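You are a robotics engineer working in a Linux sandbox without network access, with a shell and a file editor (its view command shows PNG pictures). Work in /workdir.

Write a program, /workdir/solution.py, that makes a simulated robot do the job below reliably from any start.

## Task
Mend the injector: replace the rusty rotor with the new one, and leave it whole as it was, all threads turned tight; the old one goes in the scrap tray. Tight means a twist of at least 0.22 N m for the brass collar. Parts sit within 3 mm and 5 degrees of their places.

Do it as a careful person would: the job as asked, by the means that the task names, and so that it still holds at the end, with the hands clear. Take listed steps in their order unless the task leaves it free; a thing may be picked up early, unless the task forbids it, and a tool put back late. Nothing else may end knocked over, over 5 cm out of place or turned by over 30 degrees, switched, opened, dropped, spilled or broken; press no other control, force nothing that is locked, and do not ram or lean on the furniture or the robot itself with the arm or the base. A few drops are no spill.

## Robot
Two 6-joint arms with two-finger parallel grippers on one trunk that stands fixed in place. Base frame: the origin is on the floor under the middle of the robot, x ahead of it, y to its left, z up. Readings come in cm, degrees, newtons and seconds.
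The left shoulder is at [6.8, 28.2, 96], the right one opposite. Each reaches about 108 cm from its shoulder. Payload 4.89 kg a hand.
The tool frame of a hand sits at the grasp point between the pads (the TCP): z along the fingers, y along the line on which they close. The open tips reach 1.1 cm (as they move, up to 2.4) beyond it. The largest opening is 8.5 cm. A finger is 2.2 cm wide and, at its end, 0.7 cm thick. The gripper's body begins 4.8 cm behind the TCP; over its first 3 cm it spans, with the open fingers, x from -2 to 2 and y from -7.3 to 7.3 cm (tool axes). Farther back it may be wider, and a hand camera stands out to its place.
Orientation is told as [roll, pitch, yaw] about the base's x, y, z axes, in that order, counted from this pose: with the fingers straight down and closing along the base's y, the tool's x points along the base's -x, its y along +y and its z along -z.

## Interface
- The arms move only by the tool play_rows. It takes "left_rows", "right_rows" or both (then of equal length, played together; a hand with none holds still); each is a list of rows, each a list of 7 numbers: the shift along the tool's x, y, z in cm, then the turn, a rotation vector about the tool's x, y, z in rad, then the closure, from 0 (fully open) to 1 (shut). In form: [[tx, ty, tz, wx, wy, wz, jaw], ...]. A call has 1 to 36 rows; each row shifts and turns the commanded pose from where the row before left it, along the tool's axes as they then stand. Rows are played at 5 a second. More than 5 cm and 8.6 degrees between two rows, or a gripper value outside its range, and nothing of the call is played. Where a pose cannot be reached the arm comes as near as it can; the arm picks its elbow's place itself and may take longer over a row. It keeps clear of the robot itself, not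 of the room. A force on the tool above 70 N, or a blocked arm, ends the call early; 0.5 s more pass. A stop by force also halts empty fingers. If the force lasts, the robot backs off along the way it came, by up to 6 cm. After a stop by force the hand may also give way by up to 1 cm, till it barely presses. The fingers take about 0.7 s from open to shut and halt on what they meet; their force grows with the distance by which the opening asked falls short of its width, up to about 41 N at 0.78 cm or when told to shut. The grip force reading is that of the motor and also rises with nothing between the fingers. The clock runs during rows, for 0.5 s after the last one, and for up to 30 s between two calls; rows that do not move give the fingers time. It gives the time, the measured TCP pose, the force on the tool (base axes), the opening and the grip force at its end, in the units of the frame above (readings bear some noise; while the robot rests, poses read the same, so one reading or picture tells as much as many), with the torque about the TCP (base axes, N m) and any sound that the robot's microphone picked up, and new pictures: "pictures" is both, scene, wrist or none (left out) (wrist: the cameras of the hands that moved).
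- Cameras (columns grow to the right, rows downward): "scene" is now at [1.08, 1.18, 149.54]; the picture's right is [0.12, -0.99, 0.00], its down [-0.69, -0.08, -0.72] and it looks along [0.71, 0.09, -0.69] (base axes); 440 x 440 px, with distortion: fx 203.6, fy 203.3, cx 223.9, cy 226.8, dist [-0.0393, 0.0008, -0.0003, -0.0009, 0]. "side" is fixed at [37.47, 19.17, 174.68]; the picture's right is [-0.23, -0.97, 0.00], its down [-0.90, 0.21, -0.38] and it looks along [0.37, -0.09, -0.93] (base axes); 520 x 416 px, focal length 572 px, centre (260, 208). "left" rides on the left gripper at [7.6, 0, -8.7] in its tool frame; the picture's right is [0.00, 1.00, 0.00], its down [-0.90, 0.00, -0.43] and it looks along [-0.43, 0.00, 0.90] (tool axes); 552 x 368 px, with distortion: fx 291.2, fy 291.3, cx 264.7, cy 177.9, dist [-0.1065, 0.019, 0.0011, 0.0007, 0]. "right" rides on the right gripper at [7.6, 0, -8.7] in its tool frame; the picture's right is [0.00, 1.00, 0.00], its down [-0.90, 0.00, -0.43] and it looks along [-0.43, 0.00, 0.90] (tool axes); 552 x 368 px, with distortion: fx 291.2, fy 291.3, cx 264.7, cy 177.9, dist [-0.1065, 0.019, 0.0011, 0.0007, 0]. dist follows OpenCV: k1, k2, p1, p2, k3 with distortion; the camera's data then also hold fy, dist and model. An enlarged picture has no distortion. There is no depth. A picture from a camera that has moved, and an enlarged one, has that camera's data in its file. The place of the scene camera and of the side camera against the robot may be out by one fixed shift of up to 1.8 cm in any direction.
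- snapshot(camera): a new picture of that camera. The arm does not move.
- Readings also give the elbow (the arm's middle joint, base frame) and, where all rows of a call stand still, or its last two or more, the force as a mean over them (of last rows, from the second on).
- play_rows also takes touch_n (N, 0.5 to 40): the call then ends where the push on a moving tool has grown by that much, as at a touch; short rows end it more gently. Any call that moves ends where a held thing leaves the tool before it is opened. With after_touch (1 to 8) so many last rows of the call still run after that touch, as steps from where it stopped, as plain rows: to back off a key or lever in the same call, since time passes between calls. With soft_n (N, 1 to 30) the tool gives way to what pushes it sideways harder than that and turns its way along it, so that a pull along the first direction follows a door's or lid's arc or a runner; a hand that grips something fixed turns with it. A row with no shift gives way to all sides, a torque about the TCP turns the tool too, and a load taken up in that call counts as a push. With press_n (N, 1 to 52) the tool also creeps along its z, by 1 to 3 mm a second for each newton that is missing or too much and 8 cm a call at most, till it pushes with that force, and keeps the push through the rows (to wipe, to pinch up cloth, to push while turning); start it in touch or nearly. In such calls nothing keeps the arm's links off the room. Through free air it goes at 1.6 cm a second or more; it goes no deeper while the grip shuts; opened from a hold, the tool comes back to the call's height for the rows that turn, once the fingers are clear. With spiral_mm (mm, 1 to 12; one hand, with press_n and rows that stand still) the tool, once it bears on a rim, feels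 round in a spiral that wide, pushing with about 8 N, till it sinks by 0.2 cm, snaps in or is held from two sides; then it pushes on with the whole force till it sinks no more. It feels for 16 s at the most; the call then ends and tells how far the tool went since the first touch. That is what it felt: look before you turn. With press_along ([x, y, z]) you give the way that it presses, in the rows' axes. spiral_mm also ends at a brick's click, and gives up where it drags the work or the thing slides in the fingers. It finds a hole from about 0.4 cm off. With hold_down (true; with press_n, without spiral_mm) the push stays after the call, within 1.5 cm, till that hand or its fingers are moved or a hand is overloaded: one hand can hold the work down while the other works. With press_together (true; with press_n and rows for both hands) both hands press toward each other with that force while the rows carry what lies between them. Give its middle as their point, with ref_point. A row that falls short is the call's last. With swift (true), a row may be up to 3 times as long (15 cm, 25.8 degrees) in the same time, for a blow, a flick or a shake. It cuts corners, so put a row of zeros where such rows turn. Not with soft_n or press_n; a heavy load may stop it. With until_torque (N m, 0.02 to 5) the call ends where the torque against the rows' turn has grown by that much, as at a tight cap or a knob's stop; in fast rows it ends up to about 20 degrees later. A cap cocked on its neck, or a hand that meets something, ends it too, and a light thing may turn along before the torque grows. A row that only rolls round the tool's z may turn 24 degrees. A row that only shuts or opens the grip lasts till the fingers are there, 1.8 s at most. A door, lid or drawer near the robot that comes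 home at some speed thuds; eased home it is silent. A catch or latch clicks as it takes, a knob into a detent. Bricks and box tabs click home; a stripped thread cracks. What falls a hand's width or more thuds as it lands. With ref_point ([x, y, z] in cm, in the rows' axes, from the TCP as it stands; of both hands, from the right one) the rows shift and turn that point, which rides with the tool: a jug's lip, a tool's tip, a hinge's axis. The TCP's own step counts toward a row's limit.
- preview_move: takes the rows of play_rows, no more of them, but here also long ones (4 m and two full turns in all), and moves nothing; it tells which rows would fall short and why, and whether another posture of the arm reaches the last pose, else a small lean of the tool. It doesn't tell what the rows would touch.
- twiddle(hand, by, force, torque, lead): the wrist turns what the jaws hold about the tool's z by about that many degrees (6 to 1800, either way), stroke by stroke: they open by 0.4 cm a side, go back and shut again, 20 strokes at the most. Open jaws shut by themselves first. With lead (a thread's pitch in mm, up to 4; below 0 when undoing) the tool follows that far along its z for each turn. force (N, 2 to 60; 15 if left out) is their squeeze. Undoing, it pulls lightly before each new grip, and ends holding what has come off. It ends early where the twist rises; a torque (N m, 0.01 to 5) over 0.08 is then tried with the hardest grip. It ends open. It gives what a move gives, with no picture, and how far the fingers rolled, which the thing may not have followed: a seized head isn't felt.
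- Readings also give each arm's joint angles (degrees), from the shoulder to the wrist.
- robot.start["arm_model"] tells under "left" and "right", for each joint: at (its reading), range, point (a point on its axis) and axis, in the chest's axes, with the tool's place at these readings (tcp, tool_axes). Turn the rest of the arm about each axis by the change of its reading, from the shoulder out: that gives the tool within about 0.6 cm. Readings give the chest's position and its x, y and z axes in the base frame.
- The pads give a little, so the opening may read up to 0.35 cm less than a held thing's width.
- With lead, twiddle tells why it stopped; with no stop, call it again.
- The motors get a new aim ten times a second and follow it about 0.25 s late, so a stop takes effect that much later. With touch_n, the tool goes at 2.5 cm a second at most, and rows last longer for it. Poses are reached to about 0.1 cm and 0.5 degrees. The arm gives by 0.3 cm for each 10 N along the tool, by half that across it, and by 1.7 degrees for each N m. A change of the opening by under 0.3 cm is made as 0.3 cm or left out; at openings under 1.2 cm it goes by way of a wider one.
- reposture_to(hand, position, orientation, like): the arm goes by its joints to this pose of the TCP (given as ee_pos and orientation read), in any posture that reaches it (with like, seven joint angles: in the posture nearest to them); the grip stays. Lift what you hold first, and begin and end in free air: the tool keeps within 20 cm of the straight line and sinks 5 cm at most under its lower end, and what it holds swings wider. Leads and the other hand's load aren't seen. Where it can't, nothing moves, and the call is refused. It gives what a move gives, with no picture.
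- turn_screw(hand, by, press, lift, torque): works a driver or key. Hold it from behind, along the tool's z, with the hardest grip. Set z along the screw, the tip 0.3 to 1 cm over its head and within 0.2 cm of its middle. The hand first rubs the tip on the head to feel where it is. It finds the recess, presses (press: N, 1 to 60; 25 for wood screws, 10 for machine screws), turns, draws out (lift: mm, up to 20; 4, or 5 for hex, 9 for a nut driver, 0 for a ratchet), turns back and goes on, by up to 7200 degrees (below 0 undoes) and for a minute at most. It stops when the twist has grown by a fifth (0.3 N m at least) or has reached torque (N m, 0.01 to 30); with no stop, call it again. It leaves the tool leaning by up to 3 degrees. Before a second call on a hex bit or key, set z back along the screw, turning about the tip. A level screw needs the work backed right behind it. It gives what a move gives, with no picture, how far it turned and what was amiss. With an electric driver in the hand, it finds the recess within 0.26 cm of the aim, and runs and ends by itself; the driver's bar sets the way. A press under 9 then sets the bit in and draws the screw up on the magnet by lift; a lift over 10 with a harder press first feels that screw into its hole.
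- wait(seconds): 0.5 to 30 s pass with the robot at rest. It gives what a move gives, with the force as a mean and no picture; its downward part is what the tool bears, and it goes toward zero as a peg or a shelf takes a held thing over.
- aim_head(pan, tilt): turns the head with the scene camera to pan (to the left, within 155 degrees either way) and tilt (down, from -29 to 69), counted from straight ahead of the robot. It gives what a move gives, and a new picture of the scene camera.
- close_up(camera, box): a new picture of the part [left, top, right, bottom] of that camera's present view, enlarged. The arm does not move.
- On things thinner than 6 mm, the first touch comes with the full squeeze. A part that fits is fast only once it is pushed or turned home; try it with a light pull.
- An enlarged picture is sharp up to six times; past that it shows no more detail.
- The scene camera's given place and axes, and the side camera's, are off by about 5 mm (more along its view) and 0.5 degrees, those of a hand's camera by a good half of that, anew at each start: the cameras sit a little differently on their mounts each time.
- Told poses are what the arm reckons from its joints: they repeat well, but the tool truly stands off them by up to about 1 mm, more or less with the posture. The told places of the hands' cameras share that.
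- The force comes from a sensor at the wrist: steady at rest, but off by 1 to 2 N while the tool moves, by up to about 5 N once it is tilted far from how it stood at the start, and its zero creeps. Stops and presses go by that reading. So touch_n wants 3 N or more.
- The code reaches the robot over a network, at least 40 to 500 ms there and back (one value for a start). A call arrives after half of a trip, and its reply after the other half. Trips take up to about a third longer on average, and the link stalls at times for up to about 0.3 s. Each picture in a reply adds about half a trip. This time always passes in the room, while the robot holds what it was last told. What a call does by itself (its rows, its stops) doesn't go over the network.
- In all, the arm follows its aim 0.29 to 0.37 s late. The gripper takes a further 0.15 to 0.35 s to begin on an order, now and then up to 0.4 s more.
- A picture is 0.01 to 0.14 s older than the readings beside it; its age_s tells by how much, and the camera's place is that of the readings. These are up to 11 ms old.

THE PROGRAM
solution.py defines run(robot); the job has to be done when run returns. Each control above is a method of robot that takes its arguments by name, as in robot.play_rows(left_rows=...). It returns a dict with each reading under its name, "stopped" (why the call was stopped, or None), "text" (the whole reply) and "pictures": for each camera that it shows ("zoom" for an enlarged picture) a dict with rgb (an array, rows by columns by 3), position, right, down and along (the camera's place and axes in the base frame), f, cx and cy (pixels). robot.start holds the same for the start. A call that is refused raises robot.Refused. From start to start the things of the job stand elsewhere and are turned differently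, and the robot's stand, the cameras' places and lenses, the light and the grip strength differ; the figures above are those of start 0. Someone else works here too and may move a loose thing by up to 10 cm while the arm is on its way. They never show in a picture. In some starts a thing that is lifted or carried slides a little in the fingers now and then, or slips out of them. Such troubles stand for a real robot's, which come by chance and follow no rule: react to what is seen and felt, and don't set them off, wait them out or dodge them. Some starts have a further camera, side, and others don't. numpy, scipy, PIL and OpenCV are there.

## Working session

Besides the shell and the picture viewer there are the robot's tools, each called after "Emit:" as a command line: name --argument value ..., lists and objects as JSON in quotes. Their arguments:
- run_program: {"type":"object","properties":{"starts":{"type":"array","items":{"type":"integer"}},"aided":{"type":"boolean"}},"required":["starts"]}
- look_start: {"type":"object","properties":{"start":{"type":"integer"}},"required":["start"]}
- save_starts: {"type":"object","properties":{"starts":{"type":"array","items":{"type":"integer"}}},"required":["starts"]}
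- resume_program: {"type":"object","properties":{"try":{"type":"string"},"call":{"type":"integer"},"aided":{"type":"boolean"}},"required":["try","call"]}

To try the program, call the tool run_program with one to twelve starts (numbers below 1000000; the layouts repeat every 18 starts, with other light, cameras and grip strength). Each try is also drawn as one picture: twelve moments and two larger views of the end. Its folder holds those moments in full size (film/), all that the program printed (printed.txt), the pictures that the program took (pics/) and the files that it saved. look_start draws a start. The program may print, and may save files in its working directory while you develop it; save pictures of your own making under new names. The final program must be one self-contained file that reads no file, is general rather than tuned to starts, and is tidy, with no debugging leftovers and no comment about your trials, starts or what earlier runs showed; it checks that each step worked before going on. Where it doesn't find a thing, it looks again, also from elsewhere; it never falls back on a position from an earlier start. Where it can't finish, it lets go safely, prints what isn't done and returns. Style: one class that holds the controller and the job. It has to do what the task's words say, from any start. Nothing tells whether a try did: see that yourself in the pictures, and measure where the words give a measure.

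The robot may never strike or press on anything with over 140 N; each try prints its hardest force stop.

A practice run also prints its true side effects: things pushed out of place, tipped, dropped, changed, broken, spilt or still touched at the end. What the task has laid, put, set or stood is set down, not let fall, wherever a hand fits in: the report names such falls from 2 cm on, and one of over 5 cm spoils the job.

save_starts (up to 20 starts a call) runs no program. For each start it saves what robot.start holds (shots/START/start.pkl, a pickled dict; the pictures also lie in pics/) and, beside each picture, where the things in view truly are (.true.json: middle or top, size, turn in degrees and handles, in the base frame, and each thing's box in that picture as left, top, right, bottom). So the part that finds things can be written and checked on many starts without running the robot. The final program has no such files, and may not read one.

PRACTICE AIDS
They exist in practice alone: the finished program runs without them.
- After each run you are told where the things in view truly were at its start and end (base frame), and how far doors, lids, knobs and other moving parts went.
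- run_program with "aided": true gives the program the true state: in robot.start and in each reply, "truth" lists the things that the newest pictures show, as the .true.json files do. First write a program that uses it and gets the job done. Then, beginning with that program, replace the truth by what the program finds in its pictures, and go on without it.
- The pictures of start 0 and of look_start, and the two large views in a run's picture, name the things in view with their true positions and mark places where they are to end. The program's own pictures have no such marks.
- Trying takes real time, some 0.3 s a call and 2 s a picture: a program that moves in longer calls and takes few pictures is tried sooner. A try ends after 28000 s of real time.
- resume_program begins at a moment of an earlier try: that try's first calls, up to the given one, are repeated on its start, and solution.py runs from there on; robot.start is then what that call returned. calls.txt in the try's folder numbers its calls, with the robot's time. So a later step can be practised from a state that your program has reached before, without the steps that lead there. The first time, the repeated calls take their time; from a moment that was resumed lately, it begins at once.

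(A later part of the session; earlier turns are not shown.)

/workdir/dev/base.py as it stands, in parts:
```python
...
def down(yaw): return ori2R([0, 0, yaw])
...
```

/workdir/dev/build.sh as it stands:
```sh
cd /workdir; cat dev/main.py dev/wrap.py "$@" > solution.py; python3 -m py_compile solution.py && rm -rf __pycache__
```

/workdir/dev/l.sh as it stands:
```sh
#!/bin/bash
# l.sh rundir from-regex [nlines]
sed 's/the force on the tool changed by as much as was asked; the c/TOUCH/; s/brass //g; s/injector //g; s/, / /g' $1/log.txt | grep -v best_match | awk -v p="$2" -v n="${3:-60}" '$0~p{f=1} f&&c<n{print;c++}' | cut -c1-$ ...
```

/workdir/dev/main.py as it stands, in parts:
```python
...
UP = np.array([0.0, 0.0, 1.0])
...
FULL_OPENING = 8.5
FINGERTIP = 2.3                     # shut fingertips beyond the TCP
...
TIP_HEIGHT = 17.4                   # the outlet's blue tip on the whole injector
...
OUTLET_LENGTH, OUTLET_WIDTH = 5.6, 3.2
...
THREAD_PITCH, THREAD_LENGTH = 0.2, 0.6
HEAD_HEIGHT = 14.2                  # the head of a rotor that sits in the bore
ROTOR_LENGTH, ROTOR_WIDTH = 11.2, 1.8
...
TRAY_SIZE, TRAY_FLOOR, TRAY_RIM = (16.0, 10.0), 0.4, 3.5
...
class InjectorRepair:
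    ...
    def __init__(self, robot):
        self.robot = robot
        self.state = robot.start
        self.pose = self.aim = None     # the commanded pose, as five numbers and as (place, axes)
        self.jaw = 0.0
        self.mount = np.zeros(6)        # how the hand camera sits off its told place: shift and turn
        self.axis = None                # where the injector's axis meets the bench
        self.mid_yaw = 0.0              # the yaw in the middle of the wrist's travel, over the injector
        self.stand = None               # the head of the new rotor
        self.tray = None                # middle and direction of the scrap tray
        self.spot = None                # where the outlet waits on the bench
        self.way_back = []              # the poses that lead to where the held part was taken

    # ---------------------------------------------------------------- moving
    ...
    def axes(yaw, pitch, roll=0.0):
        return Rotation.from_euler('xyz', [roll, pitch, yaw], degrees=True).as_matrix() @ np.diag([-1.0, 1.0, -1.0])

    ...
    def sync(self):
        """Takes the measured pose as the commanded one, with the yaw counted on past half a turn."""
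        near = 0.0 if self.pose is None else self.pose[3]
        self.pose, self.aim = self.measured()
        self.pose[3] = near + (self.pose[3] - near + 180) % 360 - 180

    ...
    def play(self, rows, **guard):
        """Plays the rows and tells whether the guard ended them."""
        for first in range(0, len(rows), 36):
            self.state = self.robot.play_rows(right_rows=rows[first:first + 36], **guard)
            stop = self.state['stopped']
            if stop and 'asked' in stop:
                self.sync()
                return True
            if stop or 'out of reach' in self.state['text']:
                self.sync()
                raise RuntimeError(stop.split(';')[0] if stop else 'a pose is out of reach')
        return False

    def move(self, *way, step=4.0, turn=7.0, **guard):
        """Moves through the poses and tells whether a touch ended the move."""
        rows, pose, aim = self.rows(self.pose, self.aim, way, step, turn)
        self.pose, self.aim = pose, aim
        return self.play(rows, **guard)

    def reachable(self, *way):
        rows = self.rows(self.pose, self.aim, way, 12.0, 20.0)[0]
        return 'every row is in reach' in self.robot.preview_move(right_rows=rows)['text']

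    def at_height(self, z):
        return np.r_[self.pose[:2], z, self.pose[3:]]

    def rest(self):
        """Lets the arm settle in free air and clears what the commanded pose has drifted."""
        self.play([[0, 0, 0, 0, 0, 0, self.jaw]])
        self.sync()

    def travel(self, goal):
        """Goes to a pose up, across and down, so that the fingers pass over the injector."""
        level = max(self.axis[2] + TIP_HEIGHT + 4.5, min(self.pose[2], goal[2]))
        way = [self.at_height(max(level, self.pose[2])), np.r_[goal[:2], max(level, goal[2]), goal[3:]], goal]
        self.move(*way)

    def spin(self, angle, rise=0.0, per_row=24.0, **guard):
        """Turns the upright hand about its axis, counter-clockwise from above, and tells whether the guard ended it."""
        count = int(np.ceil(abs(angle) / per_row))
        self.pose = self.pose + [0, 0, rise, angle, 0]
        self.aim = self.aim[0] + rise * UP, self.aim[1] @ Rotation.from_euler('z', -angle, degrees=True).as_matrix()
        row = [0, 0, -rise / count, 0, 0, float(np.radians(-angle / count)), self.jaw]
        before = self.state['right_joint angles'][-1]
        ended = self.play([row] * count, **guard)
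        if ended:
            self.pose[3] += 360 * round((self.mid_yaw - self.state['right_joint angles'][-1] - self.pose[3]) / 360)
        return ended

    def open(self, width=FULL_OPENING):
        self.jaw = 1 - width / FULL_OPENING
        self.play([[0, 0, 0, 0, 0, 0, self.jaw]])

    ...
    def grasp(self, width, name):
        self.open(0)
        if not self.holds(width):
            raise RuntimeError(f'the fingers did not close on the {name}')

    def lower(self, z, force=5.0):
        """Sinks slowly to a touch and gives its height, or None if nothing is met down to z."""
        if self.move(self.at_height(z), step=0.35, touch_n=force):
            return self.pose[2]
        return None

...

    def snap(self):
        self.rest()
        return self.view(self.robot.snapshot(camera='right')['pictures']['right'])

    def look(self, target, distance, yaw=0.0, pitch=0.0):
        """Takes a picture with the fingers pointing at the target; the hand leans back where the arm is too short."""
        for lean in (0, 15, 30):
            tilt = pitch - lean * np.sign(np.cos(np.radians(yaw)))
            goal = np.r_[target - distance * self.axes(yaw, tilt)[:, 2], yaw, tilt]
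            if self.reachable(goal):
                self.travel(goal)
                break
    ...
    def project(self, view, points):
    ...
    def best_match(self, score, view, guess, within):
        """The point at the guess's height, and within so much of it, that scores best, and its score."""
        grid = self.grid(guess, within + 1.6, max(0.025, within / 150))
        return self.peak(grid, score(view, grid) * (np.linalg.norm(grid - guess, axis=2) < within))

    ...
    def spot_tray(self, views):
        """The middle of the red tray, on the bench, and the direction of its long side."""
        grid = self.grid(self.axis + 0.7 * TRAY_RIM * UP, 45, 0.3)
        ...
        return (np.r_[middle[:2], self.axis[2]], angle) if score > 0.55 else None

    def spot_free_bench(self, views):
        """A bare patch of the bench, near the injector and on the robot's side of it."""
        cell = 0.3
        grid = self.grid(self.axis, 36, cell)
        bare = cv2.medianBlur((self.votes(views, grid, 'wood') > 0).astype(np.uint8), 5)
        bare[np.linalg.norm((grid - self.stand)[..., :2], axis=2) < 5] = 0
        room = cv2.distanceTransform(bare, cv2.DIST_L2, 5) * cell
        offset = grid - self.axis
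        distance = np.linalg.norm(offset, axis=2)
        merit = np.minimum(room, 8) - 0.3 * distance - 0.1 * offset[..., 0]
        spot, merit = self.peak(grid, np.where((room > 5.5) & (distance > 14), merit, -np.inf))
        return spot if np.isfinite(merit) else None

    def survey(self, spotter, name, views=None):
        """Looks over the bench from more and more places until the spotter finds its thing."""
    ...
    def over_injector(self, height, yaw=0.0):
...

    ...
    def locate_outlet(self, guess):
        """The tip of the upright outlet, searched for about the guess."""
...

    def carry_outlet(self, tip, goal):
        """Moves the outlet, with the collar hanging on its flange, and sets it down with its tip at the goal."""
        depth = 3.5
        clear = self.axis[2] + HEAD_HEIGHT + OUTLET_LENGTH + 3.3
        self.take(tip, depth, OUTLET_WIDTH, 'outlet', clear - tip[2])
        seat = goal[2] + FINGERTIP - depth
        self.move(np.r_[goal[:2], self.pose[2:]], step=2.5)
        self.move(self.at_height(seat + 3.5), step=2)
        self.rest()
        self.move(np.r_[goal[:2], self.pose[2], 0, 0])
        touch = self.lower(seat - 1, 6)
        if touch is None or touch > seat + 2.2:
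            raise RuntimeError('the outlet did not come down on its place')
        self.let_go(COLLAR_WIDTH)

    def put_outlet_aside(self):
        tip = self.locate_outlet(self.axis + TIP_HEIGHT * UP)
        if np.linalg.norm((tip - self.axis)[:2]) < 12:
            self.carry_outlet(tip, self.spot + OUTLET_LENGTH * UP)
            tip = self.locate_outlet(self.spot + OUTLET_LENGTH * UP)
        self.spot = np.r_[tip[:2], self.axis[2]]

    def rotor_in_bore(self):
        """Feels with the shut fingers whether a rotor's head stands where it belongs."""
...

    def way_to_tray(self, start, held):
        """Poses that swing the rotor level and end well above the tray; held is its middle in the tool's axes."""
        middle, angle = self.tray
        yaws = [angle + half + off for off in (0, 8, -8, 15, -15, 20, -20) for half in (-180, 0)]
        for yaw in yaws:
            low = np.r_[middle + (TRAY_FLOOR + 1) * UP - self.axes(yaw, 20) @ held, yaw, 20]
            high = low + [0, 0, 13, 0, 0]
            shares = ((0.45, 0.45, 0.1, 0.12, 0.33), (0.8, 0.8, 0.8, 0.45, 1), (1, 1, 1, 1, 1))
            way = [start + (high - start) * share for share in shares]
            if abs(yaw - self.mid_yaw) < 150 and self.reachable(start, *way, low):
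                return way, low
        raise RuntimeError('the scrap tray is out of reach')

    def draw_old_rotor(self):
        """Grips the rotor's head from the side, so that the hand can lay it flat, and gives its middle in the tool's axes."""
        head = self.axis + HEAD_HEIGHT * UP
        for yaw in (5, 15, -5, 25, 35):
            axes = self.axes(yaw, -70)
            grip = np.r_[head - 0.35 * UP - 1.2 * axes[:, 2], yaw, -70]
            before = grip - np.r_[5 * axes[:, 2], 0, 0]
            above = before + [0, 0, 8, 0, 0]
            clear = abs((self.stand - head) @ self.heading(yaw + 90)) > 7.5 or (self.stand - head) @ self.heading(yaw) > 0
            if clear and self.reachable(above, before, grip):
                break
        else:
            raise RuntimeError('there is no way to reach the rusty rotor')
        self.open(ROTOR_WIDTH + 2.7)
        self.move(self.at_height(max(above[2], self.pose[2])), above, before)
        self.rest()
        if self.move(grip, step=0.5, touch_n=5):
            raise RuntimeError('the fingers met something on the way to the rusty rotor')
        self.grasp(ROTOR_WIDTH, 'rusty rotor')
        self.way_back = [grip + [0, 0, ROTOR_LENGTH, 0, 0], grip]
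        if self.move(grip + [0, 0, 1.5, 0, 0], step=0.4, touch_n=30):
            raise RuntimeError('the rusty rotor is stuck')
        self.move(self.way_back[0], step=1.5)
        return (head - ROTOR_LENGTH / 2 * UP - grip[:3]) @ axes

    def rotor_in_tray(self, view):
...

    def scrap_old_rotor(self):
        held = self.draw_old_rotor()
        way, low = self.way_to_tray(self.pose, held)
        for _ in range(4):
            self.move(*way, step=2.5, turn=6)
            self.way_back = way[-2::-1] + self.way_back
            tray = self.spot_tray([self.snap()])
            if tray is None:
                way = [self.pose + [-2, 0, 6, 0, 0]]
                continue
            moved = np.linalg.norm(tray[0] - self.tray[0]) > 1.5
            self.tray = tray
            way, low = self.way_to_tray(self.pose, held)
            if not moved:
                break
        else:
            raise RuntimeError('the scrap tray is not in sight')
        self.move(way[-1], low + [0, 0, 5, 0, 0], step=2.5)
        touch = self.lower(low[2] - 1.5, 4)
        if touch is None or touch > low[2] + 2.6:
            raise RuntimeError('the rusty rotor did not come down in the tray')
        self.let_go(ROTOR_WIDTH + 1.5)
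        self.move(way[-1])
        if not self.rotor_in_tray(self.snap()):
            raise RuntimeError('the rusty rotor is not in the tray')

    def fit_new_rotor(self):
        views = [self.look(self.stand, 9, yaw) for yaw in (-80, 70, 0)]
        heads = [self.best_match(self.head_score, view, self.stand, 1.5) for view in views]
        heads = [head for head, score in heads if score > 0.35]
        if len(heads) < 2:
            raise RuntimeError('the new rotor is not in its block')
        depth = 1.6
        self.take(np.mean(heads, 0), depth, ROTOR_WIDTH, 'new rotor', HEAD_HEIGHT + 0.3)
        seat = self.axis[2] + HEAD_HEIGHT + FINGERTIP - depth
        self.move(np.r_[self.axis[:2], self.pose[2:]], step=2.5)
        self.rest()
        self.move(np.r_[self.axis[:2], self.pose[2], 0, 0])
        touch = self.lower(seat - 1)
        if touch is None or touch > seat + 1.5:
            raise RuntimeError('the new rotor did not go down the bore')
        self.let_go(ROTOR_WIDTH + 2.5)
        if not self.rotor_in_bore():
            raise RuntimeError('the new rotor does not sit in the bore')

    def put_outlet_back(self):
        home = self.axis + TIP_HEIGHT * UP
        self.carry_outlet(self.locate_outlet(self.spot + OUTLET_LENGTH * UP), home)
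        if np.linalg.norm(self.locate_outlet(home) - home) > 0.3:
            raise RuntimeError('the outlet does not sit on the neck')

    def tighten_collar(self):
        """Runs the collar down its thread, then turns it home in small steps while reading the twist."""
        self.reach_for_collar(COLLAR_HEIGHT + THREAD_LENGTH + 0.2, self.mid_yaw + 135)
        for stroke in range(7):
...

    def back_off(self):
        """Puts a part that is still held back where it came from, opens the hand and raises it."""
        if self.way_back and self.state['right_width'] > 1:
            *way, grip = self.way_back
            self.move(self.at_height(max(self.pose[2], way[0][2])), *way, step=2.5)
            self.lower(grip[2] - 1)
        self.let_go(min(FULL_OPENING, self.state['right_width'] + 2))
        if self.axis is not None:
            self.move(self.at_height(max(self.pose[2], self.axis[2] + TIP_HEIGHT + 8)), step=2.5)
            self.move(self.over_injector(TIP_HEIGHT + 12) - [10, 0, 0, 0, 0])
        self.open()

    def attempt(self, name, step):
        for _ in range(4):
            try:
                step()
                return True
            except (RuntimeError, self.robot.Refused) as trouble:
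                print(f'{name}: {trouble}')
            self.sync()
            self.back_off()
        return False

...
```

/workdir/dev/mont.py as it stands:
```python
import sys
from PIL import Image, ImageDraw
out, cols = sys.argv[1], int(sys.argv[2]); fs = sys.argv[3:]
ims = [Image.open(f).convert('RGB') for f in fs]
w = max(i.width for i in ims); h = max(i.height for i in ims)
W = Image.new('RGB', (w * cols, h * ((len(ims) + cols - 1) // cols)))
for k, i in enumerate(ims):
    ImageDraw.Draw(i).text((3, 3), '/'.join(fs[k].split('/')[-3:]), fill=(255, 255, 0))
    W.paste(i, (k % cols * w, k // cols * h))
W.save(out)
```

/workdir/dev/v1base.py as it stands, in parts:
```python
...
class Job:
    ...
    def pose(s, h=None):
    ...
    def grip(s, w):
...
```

View /tmp/m.png

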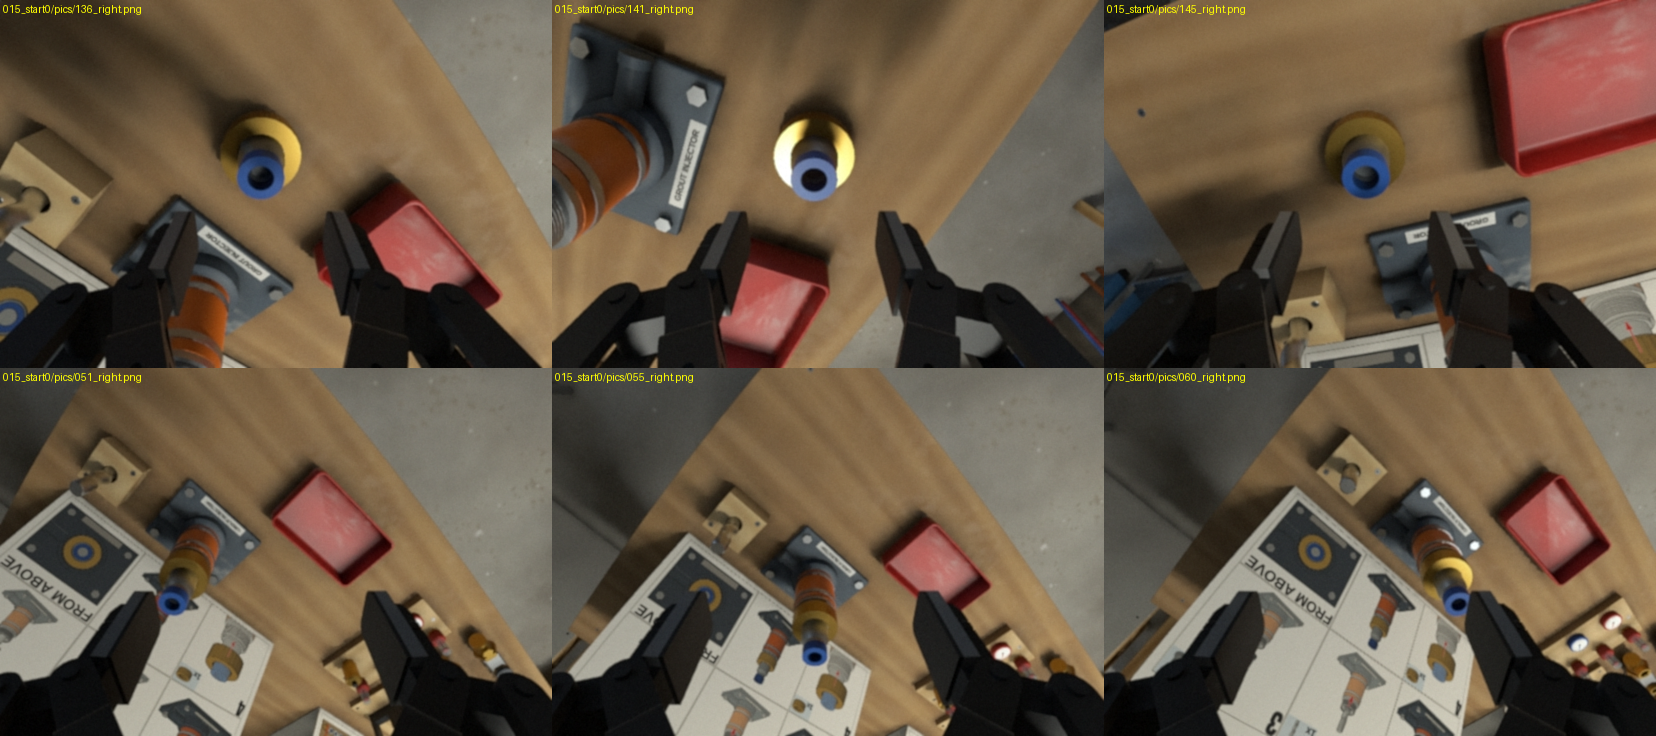

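```bash
cd /workdir
python3 - <<'E'
import re
s=open('dev/main.py').read()
def rep(a,b,n=1):
    global s
    assert s.count(a)>=1,a
    s=s.replace(a,b) if n==0 else s.replace(a,b,n)
def func(name,new):
    global s
    m=re.search(r'    def %s\(.*?(?=\n    (?:def |@static|# ---)|\n\ndef run)'%name,s,re.S); assert m,name
    s=s[:m.start()]+new.strip('\n')+('\n' if new else '')+s[m.end()+(0 if new else 1):]
rep("        self.way_back = []              # the poses that lead to where the held part was taken\n",
    "        self.held = None                # foot and top of the part in the hand, in the tool's axes\n")
rep("""        before = self.state['right_joint angles'][-1]
""","")
func('snap','''
    def snap(self):
        """A picture from the resting hand, with a held part blacked out like the fingers."""
        self.rest()
        view = self.view(self.robot.snapshot(camera='right')['pictures']['right'])
        if self.held is not None:
            for point in np.linspace(*self.held, 25) @ self.aim[1].T + self.aim[0]:
                radius = 1.3 * view['lens'][0, 0] / np.linalg.norm(point - view['eye'])
                cv2.circle(view['rgb'], np.int32(self.project(view, point)).tolist(), int(radius), (0, 0, 0), -1)
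        return view
''')
func('take','''
    def take(self, grip, foot, top, width, name):
        """Comes in along the fingers, grips the part that reaches from foot to top, and tries it with a short lift."""
        self.rest()
        if self.move(grip, step=0.5, touch_n=5):
            raise RuntimeError(f'the fingers met something on the way to the {name}')
        self.grasp(width, name)
        if self.move(grip + [0, 0, 1.5, 0, 0], step=0.4, touch_n=20):
            raise RuntimeError(f'the {name} is stuck')
        self.held = (np.array([foot, top]) - grip[:3]) @ self.axes(*grip[3:])

    def take_upright(self, top, length, width, depth, name):
        """Grips a standing part from above, with the fingertips so deep below its top."""
        self.open(width + 2.5)
        self.travel(np.r_[top + 3.5 * UP, 0, 0])
        self.take(np.r_[top + (FINGERTIP - depth) * UP, 0, 0], top - length * UP, top, width, name)

    def holding_at(self, point, share, yaw=0.0, pitch=0.0):
        """The pose that brings the held part's foot (share 0), middle (0.5) or top (1) to the point."""
        part = self.held[0] + share * (self.held[1] - self.held[0])
        return np.r_[point - self.axes(yaw, pitch) @ part, yaw, pitch]

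    def carry(self, seat, level, above):
        """Carries the upright part, with its foot at that height, until it hangs so far above the seat."""
        high = self.holding_at(np.r_[seat[:2], level], 0)
        self.move(self.at_height(max(high[2], self.pose[2])), step=2)
        self.move(high, self.holding_at(seat + above * UP, 0), step=2.5)
        self.rest()
        self.move(self.holding_at(seat + above * UP, 0))
''')
func('let_go','''
    def let_go(self, play):
        self.held = None
        self.open(min(FULL_OPENING, self.state['right_width'] + play))
''')
func('carry_outlet','''
    def take_outlet(self, tip):
        """The collar comes along, hanging on the outlet's flange."""
        self.take_upright(tip, OUTLET_LENGTH, OUTLET_WIDTH, 3.5, 'outlet')

    def stand_outlet(self, seat):
        self.carry(seat, self.axis[2] + HEAD_HEIGHT + 3.3, 3.3)
        low = self.holding_at(seat, 0)[2]
        touch = self.lower(low - 1, 6)
        if touch is None or touch > low + 2:
            raise RuntimeError('the outlet did not come down on its place')
        self.let_go(2.5)
''')
func('put_outlet_aside','''
    def put_outlet_aside(self):
        if self.held is None:
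            self.spot = self.survey(self.spot_free_bench, 'a free place on the bench')
            self.take_outlet(self.locate_outlet(self.axis + TIP_HEIGHT * UP))
        self.stand_outlet(self.spot)
        self.locate_outlet(self.spot + OUTLET_LENGTH * UP)
''')
func('way_to_tray','''
    def way_to_lay(self, middle, angle):
        """Poses that swing the held rotor level, about along the angle, well above the point; and the pose that lays it there."""
        for off, half in itertools.product((0, 8, -8, 15, -15, 20, -20), (-180, 0)):
            low = self.holding_at(middle + UP, 0.5, angle + half + off, 20)
            high = low + [0, 0, 13, 0, 0]
            shares = ((0.45, 0.45, 0.1, 0.12, 0.33), (0.8, 0.8, 0.8, 0.45, 1), (1, 1, 1, 1, 1))
            way = [self.pose + (high - self.pose) * share for share in shares]
            if abs(low[3] - self.mid_yaw) < 150 and self.reachable(*way, low):
                return way, low
        raise RuntimeError('the place to lay the rotor is out of reach')

    def lay(self, low):
        self.move(low + [0, 0, 13, 0, 0], low + [0, 0, 5, 0, 0], step=2.5)
        touch = self.lower(low[2] - 1.5, 4)
        if touch is None or touch > low[2] + 2.4:
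            raise RuntimeError('the rotor did not come down on its place')
        self.let_go(1.5)
        self.move(low + [0, 0, 13, 0, 0])
''')
rep('''so that the hand can lay it flat, and gives its middle in the tool's axes."""''','''so that the hand can lay it flat, and draws it up."""''')
rep('''        self.rest()
        if self.move(grip, step=0.5, touch_n=5):
            raise RuntimeError('the fingers met something on the way to the rusty rotor')
        self.grasp(ROTOR_WIDTH, 'rusty rotor')
        self.way_back = [grip + [0, 0, ROTOR_LENGTH, 0, 0], grip]
        if self.move(grip + [0, 0, 1.5, 0, 0], step=0.4, touch_n=30):
            raise RuntimeError('the rusty rotor is stuck')
        self.move(self.way_back[0], step=1.5)
        return (head - ROTOR_LENGTH / 2 * UP - grip[:3]) @ axes
''','''        self.take(grip, head - ROTOR_LENGTH * UP, head, ROTOR_WIDTH, 'rusty rotor')
        self.move(grip + [0, 0, ROTOR_LENGTH, 0, 0], step=1.5)
''')
func('scrap_old_rotor','''
    def scrap_old_rotor(self):
        if self.held is None:
            self.draw_old_rotor()
        for _ in range(4):
            way, low = self.way_to_lay(self.tray[0] + TRAY_FLOOR * UP, self.tray[1])
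            self.move(*way, step=2.5, turn=6)
            expected = self.tray[0]
            self.tray = self.spot_tray([self.snap()]) or self.survey(self.spot_tray, 'the scrap tray')
            if np.linalg.norm(self.tray[0] - expected) < 1.5 and np.linalg.norm(self.pose - way[-1]) < 2:
                break
        else:
            raise RuntimeError('the scrap tray does not stay in its place')
        self.lay(self.way_to_lay(self.tray[0] + TRAY_FLOOR * UP, self.tray[1])[1])
        if not self.rotor_in_tray(self.snap()):
            raise RuntimeError('the rusty rotor is not in the tray')
''')
func('fit_new_rotor','''
    def take_new_rotor(self):
        views = [self.look(self.stand, 9, yaw) for yaw in (-80, 70, 0)]
        heads = [self.best_match(self.head_score, view, self.stand, 1.5) for view in views]
        heads = [head for head, score in heads if score > 0.35]
        if len(heads) < 2:
            raise RuntimeError('the new rotor is not in its block')
        self.take_upright(np.mean(heads, 0), ROTOR_LENGTH, ROTOR_WIDTH, 1.6, 'new rotor')

    def fit_new_rotor(self):
        """Feels for the bore along the one line on which the rotor can swing in the fingers, then lets it down."""
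        if self.held is None:
            self.take_new_rotor()
        mouth = self.axis + NECK_HEIGHT * UP
        for shift in (0, 0.6, -0.6, 1.2, -1.2):
            self.carry(mouth + (shift, 0, 0), mouth[2] + 2.3, 2.3)
            if self.lower(self.holding_at(mouth, 0)[2] - 2) is None:
                break
        else:
            raise RuntimeError('the new rotor does not find the bore')
        seat = self.holding_at(self.axis + HEAD_HEIGHT * UP, 1)
        self.move(np.r_[seat[:2], self.pose[2:]], step=0.4)
        touch = self.lower(seat[2] - 1)
        if touch is None or touch > seat[2] + 1.5:
            raise RuntimeError('the new rotor did not go down the bore')
        self.let_go(2.5)
        if not self.rotor_in_bore():
            raise RuntimeError('the new rotor does not sit in the bore')
''')
func('put_outlet_back','''
    def put_outlet_back(self):
        home = self.axis + TIP_HEIGHT * UP
        if self.held is None:
            self.take_outlet(self.locate_outlet(self.spot + OUTLET_LENGTH * UP))
        self.stand_outlet(home - OUTLET_LENGTH * UP)
        if np.linalg.norm(self.locate_outlet(home) - home) > 0.3:
            raise RuntimeError('the outlet does not sit on the neck')
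''')
func('back_off','''
    def back_off(self):
        """Raises the hand. It keeps a part that it carries and lets go of anything else."""
        self.sync()
        if self.held is None or self.state['right_width'] < 1:
            self.let_go(2)
        if self.axis is not None:
            self.move(self.at_height(max(self.pose[2], self.axis[2] + TIP_HEIGHT + 9)), step=2.5)
            if self.held is None:
                self.move(self.over_injector(TIP_HEIGHT + 12) - [10, 0, 0, 0, 0])
                self.open()
''')
rep("""            self.sync()
            self.back_off()
        return False""","""            self.back_off()
        return False""")
rep("HEAD_HEIGHT = 14.2 ","NECK_HEIGHT = 12.2\nHEAD_HEIGHT = 14.2 ")
rep("np.minimum(room, 8)","np.minimum(room, 9)")
open('dev/main.py','w').write(s)
E
cat > dev/ed.py <<'E'
import re
s=open('/workdir/dev/main.py').read()
def rep(a,b):
    global s
    assert s.count(a)==1,(s.count(a),a)
    s=s.replace(a,b)
def func(name,new):
    global s
    m=re.search(r'    def %s\(.*?(?=\n    (?:def |@static|# ---)|\n\ndef run)'%name,s,re.S); assert m,name
    s=s[:m.start()]+new.strip('\n')+('\n' if new else '')+s[m.end()+(0 if new else 1):]
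def save(): open('/workdir/dev/main.py','w').write(s)
E
dev/build.sh
```

```text
(no output)
```

Emit:
run_program --starts '[0,5,7,13,24,25,26,27,28,29,30,31]' --aided true

```text
start 0: the program ran to its end; ended at 406 s after 264 calls; force stops 0; side effects: none; picture: runs/016_start0/film.png
truly, at the start (base frame, cm): new rotor middle [64.0, -6.7, 79.6], turned -135.0 degrees; injector outlet middle [74.2, 4.2, 88.6], turned -135.0 degrees; brass collar middle [74.2, 4.2, 85.7], turned -135.0 degrees; worm scrap top [72.8, 23.3, 74.4], turned -133.0 degrees; scrap tray middle [72.8, 23.3, 75.7], turned -133.0 degrees
truly, at the end (base frame, cm): new rotor middle [74.3, 4.2, 82.6], turned -135.0 degrees; injector outlet middle [74.3, 4.3, 88.6], turned -135.0 degrees; brass collar middle [74.2, 4.2, 85.7], turned 133.0 degrees; rusty rotor middle [73.2, 23.8, 75.4], turned 145.0 degrees; worm scrap top [72.8, 23.3, 74.4], turned -133.0 degrees; injector leaflet middle [88.1, -6.6, 87.3], turned -135.0 degrees; scrap tray middle [72.8, 23.3, 75.7], turned -133.0 degrees
The injector is mended.

start 5: the program ran to its end; ended at 481 s after 258 calls; force stops 0; side effects: none; picture: runs/016_start5/film.png
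truly, at the start (base frame, cm): new rotor middle [53.4, -17.3, 79.6], turned -135.0 degrees; injector outlet middle [63.6, -6.4, 88.6], turned -135.0 degrees; brass collar middle [63.6, -6.4, 85.7], turned -135.0 degrees; worm scrap top [62.2, 12.7, 74.4], turned -133.0 degrees; injector leaflet middle [80.6, -22.0, 87.3], turned -129.0 degrees; scrap tray middle [62.2, 12.7, 75.7], turned -133.0 degrees
truly, at the end (base frame, cm): new rotor middle [63.6, -6.4, 82.6], turned -135.0 degrees; injector outlet middle [63.6, -6.4, 88.6], turned -132.0 degrees; brass collar middle [63.6, -6.4, 85.7], turned 126.0 degrees; rusty rotor middle [63.0, 12.4, 75.4], turned -36.0 degrees; worm scrap top [62.2, 12.7, 74.4], turned -133.0 degrees; scrap tray middle [62.2, 12.7, 75.7], turned -133.0 degrees; injector leaflet middle [80.6, -22.0, 87.3], turned -129.0 degrees
The injector is mended.

start 7: the program ran to its end; ended at 539 s after 286 calls; force stops 0; side effects: none; picture: runs/016_start7/film.png
truly, at the start (base frame, cm): new rotor middle [64.0, -13.8, 79.6], turned -135.0 degrees; injector outlet middle [74.2, -2.8, 88.6], turned -135.0 degrees; brass collar middle [74.2, -2.8, 85.7], turned -135.0 degrees; worm scrap top [72.8, 16.2, 74.4], turned -133.0 degrees; scrap tray middle [72.8, 16.2, 75.7], turned -133.0 degrees
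truly, at the end (base frame, cm): new rotor middle [74.3, -2.8, 82.6], turned -147.0 degrees; injector outlet middle [74.3, -2.8, 88.6], turned -134.0 degrees; brass collar middle [74.2, -2.8, 85.7], turned 131.0 degrees; rusty rotor middle [73.1, 16.5, 75.4], turned 145.0 degrees; worm scrap top [72.8, 16.3, 74.4], turned -133.0 degrees; scrap tray middle [72.8, 16.3, 75.7], turned -133.0 degrees; injector leaflet middle [96.2, -19.1, 87.3], turned -121.0 degrees
fit the new rotor: stopped in row 5 (right hand): the held thing left the tool
The injector is mended.

start 13: the program ran to its end; ended at 468 s after 269 calls; force stops 0; side effects: none; picture: runs/016_start13/film.png
truly, at the start (base frame, cm): new rotor middle [71.1, -20.9, 79.6], turned -135.0 degrees; injector outlet middle [81.3, -9.9, 88.6], turned -135.0 degrees; brass collar middle [81.3, -9.9, 85.7], turned -135.0 degrees; worm scrap top [79.9, 9.2, 74.4], turned -133.0 degrees
truly, at the end (base frame, cm): new rotor middle [81.2, -9.9, 82.6], turned -135.0 degrees; injector outlet middle [81.3, -9.8, 88.6], turned -135.0 degrees; brass collar middle [81.3, -9.9, 85.7], turned 132.0 degrees; rusty rotor middle [80.0, 10.0, 75.4], turned 138.0 degrees; worm scrap top [79.9, 9.2, 74.4], turned -133.0 degrees; scrap tray middle [79.9, 9.2, 75.7], turned -133.0 degrees; injector leaflet middle [102.9, -24.2, 87.3], turned -139.0 degrees
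lay the rusty rotor in the scrap tray: stopped in row 5 (right hand): the held thing left the tool
The injector is mended.

start 24: the program ran to its end; ended at 177 s after 142 calls; force stops 0; side effects: none; picture: runs/016_start24/film.png
truly, at the start (base frame, cm): new rotor middle [56.9, -13.8, 79.6], turned -135.0 degrees; injector outlet middle [67.2, -2.8, 88.6], turned -135.0 degrees; brass collar middle [67.2, -2.8, 85.7], turned -135.0 degrees; worm scrap top [65.8, 16.2, 74.4], turned -133.0 degrees; scrap tray middle [65.8, 16.2, 75.7], turned -133.0 degrees
truly, at the end (base frame, cm): new rotor middle [56.9, -13.8, 79.6], turned -135.0 degrees; injector outlet middle [67.2, -2.8, 88.6], turned -135.0 degrees; brass collar middle [67.2, -2.8, 85.7], turned -135.0 degrees; worm scrap top [65.8, 16.2, 74.4], turned -133.0 degrees
find the injector: the injector is not in sight
find the injector: the injector is not in sight
find the injector: the injector is not in sight
find the injector: the injector is not in sight
Not done: find the injector; find the new rotor, the tray and a free place; undo the collar; put the outlet and the collar aside; lay the rusty rotor

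start 25: the program ran to its end; ended at 444 s after 300 calls; force stops 0; side effects: none; picture: runs/016_start25/film.png
truly, at the start (base frame, cm): new rotor middle [64.0, -13.8, 79.6], turned -135.0 degrees; injector outlet middle [74.2, -2.8, 88.6], turned -135.0 degrees; brass collar middle [74.2, -2.8, 85.7], turned -135.0 degrees; worm scrap top [72.8, 16.2, 74.4], turned -133.0 degrees; scrap tray middle [72.8, 16.2, 75.7], turned -133.0 degrees
truly, at the end (base frame, cm): new rotor middle [74.3, -2.8, 82.6], turned -135.0 degrees; injector outlet middle [74.3, -2.9, 88.6], turned -135.0 degrees; brass collar middle [74.2, -2.8, 85.7], turned 129.0 degrees; rusty rotor middle [73.0, 16.4, 75.4], turned 145.0 degrees; worm scrap top [72.8, 16.3, 74.4], turned -133.0 degrees; scrap tray middle [72.8, 16.3, 75.7], turned -133.0 degrees; injector leaflet middle [96.2, -19.1, 87.3], turned -121.0 degrees
find the injector: the outlet's tip is not in sight
The injector is mended.

start 26: the program ran to its end; ended at 464 s after 304 calls; force stops 0; side effects: none; picture: runs/016_start26/film.png
truly, at the start (base frame, cm): new rotor middle [71.1, -13.8, 79.6], turned -135.0 degrees; injector outlet middle [81.3, -2.8, 88.6], turned -135.0 degrees; brass collar middle [81.3, -2.8, 85.7], turned -135.0 degrees; worm scrap top [79.9, 16.2, 74.4], turned -133.0 degrees; scrap tray middle [79.9, 16.2, 75.7], turned -133.0 degrees
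truly, at the end (base frame, cm): new rotor middle [81.3, -2.9, 82.6], turned -137.0 degrees; injector outlet middle [81.3, -2.9, 88.6], turned -134.0 degrees; brass collar middle [81.3, -2.8, 85.7], turned 126.0 degrees; rusty rotor middle [79.9, 16.4, 75.4], turned 145.0 degrees; worm scrap top [79.9, 16.2, 74.4], turned -133.0 degrees; injector leaflet middle [94.2, -16.8, 87.3], turned -131.0 degrees; scrap tray middle [79.9, 16.2, 75.7], turned -133.0 degrees
fit the new rotor: stopped in row 4 (right hand): the held thing left the tool
fit the new rotor: stopped in row 4 (right hand): the held thing left the tool
The injector is mended.

start 27: the program ran to its end; ended at 480 s after 260 calls; force stops 0; side effects: none; picture: runs/016_start27/film.png
truly, at the start (base frame, cm): new rotor middle [71.1, -20.9, 79.6], turned -135.0 degrees; injector outlet middle [81.3, -9.9, 88.6], turned -135.0 degrees; brass collar middle [81.3, -9.9, 85.7], turned -135.0 degrees; worm scrap top [79.9, 9.2, 74.4], turned -133.0 degrees
truly, at the end (base frame, cm): new rotor middle [81.3, -9.8, 82.6], turned -135.0 degrees; injector outlet middle [81.3, -9.9, 88.6], turned -134.0 degrees; brass collar middle [81.3, -9.9, 85.7], turned 134.0 degrees; rusty rotor middle [79.9, 9.7, 75.4], turned 138.0 degrees; worm scrap top [79.9, 9.2, 74.4], turned -133.0 degrees; injector leaflet middle [96.8, -22.6, 87.3], turned -126.0 degrees; scrap tray middle [79.9, 9.2, 75.7], turned -133.0 degrees
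The injector is mended.

start 28: the program ran to its end; ended at 479 s after 257 calls; force stops 0; side effects: none; picture: runs/016_start28/film.png
truly, at the start (base frame, cm): new rotor middle [67.5, -24.4, 79.6], turned -135.0 degrees; injector outlet middle [77.8, -13.5, 88.6], turned -135.0 degrees; brass collar middle [77.8, -13.5, 85.7], turned -135.0 degrees; worm scrap top [76.4, 5.6, 74.4], turned -133.0 degrees
truly, at the end (base frame, cm): new rotor middle [77.8, -13.4, 82.6], turned -135.0 degrees; injector outlet middle [77.8, -13.5, 88.6], turned -132.0 degrees; brass collar middle [77.8, -13.5, 85.7], turned 130.0 degrees; rusty rotor middle [77.2, 5.2, 75.4], turned -43.0 degrees; worm scrap top [76.4, 5.6, 74.4], turned -133.0 degrees; scrap tray middle [76.4, 5.6, 75.7], turned -133.0 degrees; injector leaflet middle [95.6, -26.2, 87.3], turned -144.0 degrees
The injector is mended.

start 29: the program ran to its end; ended at 434 s after 259 calls; force stops 0; side effects: none; picture: runs/016_start29/film.png
truly, at the start (base frame, cm): new rotor middle [71.1, -13.8, 79.6], turned -135.0 degrees; injector outlet middle [81.3, -2.8, 88.6], turned -135.0 degrees; brass collar middle [81.3, -2.8, 85.7], turned -135.0 degrees; worm scrap top [79.9, 16.2, 74.4], turned -133.0 degrees
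truly, at the end (base frame, cm): new rotor middle [81.3, -2.7, 82.6], turned -135.0 degrees; injector outlet middle [81.4, -2.8, 88.6], turned -134.0 degrees; brass collar middle [81.3, -2.8, 85.7], turned 135.0 degrees; rusty rotor middle [80.8, 15.8, 75.4], turned -35.0 degrees; worm scrap top [79.9, 16.3, 74.4], turned -133.0 degrees; scrap tray middle [79.9, 16.3, 75.7], turned -133.0 degrees; injector leaflet middle [98.9, -16.7, 87.3], turned -135.0 degrees
The injector is mended.

start 30: the program ran to its end; ended at 349 s after 256 calls; force stops 0; side effects: worm worn on the floor; picture: runs/016_start30/film.png
truly, at the start (base frame, cm): new rotor middle [71.1, -13.8, 79.6], turned -135.0 degrees; injector outlet middle [81.3, -2.8, 88.6], turned -135.0 degrees; brass collar middle [81.3, -2.8, 85.7], turned -135.0 degrees; worm scrap top [79.9, 16.2, 74.4], turned -133.0 degrees
truly, at the end (base frame, cm): new rotor middle [70.9, -13.8, 79.6], turned -140.0 degrees; injector outlet middle [67.9, 3.7, 76.8], turned -135.0 degrees; brass collar middle [67.8, 3.7, 75.1], turned 128.0 degrees; rusty rotor middle [41.8, -21.3, 1.0], turned 0.0 degrees; worm scrap top [79.9, 16.2, 74.4], turned -133.0 degrees; scrap tray middle [79.9, 16.2, 75.7], turned -133.0 degrees; injector leaflet middle [106.3, -15.6, 87.3], turned -127.0 degrees
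lay the rusty rotor in the scrap tray: the scrap tray does not stay in its place
lay the rusty rotor in the scrap tray: stopped in row 5 (right hand): the held thing left the tool
lay the rusty rotor in the scrap tray: the fingers did not close on the rusty rotor
lay the rusty rotor in the scrap tray: the fingers did not close on the rusty rotor
Not done: lay the rusty rotor in the scrap tray; fit the new rotor; put the outlet and the collar back; tighten the collar

start 31: the program ran to its end; ended at 461 s after 250 calls; force stops 0; side effects: none; picture: runs/016_start31/film.png
truly, at the start (base frame, cm): new rotor middle [71.1, -20.9, 79.6], turned -135.0 degrees; injector outlet middle [81.3, -9.9, 88.6], turned -135.0 degrees; brass collar middle [81.3, -9.9, 85.7], turned -135.0 degrees; worm scrap top [79.9, 9.2, 74.4], turned -133.0 degrees
truly, at the end (base frame, cm): new rotor middle [81.3, -9.8, 82.6], turned -134.0 degrees; injector outlet middle [81.3, -9.9, 88.6], turned -134.0 degrees; brass collar middle [81.3, -9.9, 85.7], turned -134.0 degrees; rusty rotor middle [80.1, 9.6, 75.4], turned 137.0 degrees; worm scrap top [79.9, 9.2, 74.4], turned -133.0 degrees; scrap tray middle [79.9, 9.2, 75.7], turned -133.0 degrees; injector leaflet middle [102.9, -24.1, 87.3], turned -139.0 degrees
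The injector is mended.
```

```bash
cd /workdir && dev/l.sh runs/016_start30 'move<draw_old' 52 200| grep -v -E 'rest<|PREVIEW' | sed 's/<scrap_old_rotor//; s/| new rotor.*| rusty/| rusty/; s/ F \[.* w / w /'; grep -E '^   =' runs/016_start25/log.txt | head -9; for n in 7 13 26; do grep -B1 'left the tool' runs/016_start$n/log.txt | grep -v PRINT | cut -c1-120; done; ls runs/016_start24/pics | grep png | head -8 | tr '\n' ' '; python3 dev/mont.py /tmp/m.png 3 $(ls runs/016_start24/pics/*_right.png | sed -n '2,4p') $(ls runs/016_start25/pics/*_right.png | sed -n '3,8p')
```

```text
139 move<draw_old_rotor t 194.5 [75.56 -3.37 90.02] [-0.2 -70.1 5.3] w 4.52 gf 0.0 q 6.9  
141 move<take<draw_old_rotor t 198.4 [80.33 -2.93 88.26] [-0.3 -70.0 5.4] w 4.52 gf 0.0 q 6.4  
142 open<grasp<take<draw_old_rotor t 200.4 [80.33 -2.93 88.26] [-0.2 -70.0 5.3] w 1.76 gf 36.0 q 6.4  
143 move<take<draw_old_rotor t 201.9 [80.25 -2.92 89.75] [-0.3 -70.0 5.4] w 1.76 gf 35.7 q 6.4  
144 move<draw_old_rotor t 204.1 [80.33 -2.91 99.44] [-0.3 -69.9 5.4] w 1.76 gf 36.1 q 6.4  
147 move t 211.2 [76.75 11.67 89.56] [0.2 19.9 -123.7] w 1.76 gf 35.5 q 151.1  
149 snap snapshot | rusty rotor [79.8 16.3 88.4] y146.0 t90 | scrap tray
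   = best_box (array([80.2  16.65 76.49]) 48 0.5434156656265259) 
   = spot_tray None 
151 move<travel<look<survey t 217.5 [71.46 6.2 106.07] [-0.1 0.0 0.1] w 1.76 gf 35.6 q 26.8  
153 snap<look<survey snapshot | rusty rotor [66.5 6.2 103.0] y-113.0 t70
155 move<travel<look<survey t 220.5 [64.46 -2.88 106.07] [-0.1 0.1 0.0] w 1.76 gf 35.8 q 22.8  
157 snap<look<survey snapshot | rusty rotor [59.6 -2.8 103.1] y-113.0 t7
159 move<travel<look<survey t 223.4 [71.47 -11.83 106.03] [-0.2 0.1 0.0] w 1.76 gf 35.9 q 14.0  
161 snap<look<survey snapshot | rusty rotor [66.6 -11.8 103.1] y-113.0 t
   = best_box (array([80.5  16.95 76.49]) 48 0.7905340790748596) 
   = spot_tray (array([80.5  16.95 74.04]) 48) 
164 move t 230.6 [77.24 12.28 89.61] [-0.1 20.1 -123.7] w 1.76 gf 36.1 q 151.2  
166 snap snapshot | rusty rotor [80.2 17.0 88.0] y138.0 t84 | scrap tray
   = best_box (array([80.5  16.65 76.49]) 48 0.5446706414222717) 
   = spot_tray None 
168 move<travel<look<survey t 236.9 [71.33 6.14 106.02] [0.0 -0.3 -0.3] w 1.76 gf 35.2 q 27.2  
170 snap<look<survey snapshot | rusty rotor [66.7 6.2 102.6] y-121.0 t63
172 move<travel<look<survey t 239.8 [64.45 -2.86 106.1] [0.0 0.2 0.1] w 1.76 gf 35.6 q 22.7  
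174 snap<look<survey snapshot | rusty rotor [59.7 -2.8 102.7] y-120.0 t6
176 move<travel<look<survey t 242.7 [71.45 -11.89 106.02] [0.0 0.2 0.1] w 1.76 gf 36.5 q 13.8  
178 snap<look<survey snapshot | rusty rotor [66.7 -11.8 102.6] y-120.0 t
   = best_box (array([80.5  16.95 76.49]) 48 0.7988331913948059) 
   = spot_tray (array([80.5  16.95 74.04]) 48) 
181 move t 250.3 [77.41 12.22 89.54] [0.3 20.2 -124.0] w 1.76 gf 35.8 q 151.6  
183 snap snapshot | rusty rotor [80.5 16.9 87.9] y138.0 t84 | scrap tray
   = best_box (array([80.2  16.65 76.49]) 48 0.5484277009963989) 
   = spot_tray None 
185 move<travel<look<survey t 256.6 [71.51 6.16 106.15] [0.0 0.0 0.1] w 1.76 gf 35.4 q 26.8  
187 snap<look<survey snapshot | rusty rotor [66.8 6.2 102.7] y-121.0 t63
189 move<travel<look<survey t 259.5 [64.4 -2.84 106.04] [-0.1 0.0 0.0] w 1.76 gf 35.6 q 22.9  
191 snap<look<survey snapshot | rusty rotor [59.7 -2.8 102.6] y-121.0 t6
   = spot_injector [75.71 -2.88 89.2 ] 
   = best_match (array([75.44, -3.05, 89.2 ]), 0.651417475768205) 
   = best_match (array([76.21, -3.03, 89.2 ]), 0.18568701190693615) 
   = best_match (array([75.66, -3.  , 89.2 ]), 0.28534492300058845) 
   = best_match (array([74.31, -1.75, 89.2 ]), 0.2506394073578968) 
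   = best_match (array([73.94, -2.6 , 89.2 ]), 0.20837566700725005) 
   = best_match (array([74.86, -4.23, 89.2 ]), 0.3169730503756909) 
   = best_match (array([73.96, -3.28, 89.2 ]), 0.22849207441916008) 
   = spot_injector None 
175 move<take<take_upright<take_new_rotor<fit_new_rotor t 307.7 [64.08, -13.91, 87.47] [0.1, 0.1, -0.3] F [-0.3, -0.8, -
176 move<carry<fit_new_rotor t 309.4 [64.07, -13.96, 95.46] [0.1, 0.0, -0.3] F [0.0, -0.1, -1.1] T [0.01, 0.0, 0.01] w 0
139 move<take<draw_old_rotor<scrap_old_rotor t 218.9 [80.24, -9.97, 89.55] [0.3, -69.8, 4.8] F [1.1, 0.2, -4.6] T [-0.03
140 move<draw_old_rotor<scrap_old_rotor t 220.4 [80.31, -9.96, 95.1] [0.3, -69.8, 4.8] F [0.7, 0.5, -2.5] T [-0.06, -0.2
171 move<take<take_upright<take_new_rotor<fit_new_rotor t 239.2 [71.01, -13.9, 87.47] [0.4, 0.1, 0.1] F [-0.3, -0.2, -2.
172 move<carry<fit_new_rotor t 240.3 [71.02, -13.9, 93.17] [0.5, 0.0, 0.1] F [-0.1, -0.4, 0.1] T [0.04, -0.02, 0.0] w 0.
--
194 move<take<take_upright<take_new_rotor<fit_new_rotor t 271.2 [70.95, -14.03, 87.44] [0.0, -0.2, 0.1] F [-0.6, 0.2, -1
195 move<carry<fit_new_rotor t 272.5 [70.95, -14.02, 94.05] [0.0, -0.3, 0.1] F [-0.2, -0.4, 0.4] T [0.05, -0.03, 0.0] w 
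000_left.png 000_right.png 000_scene.png 000_side.png 003_right.png 008_right.png 012_right.png 017_right.png 
```

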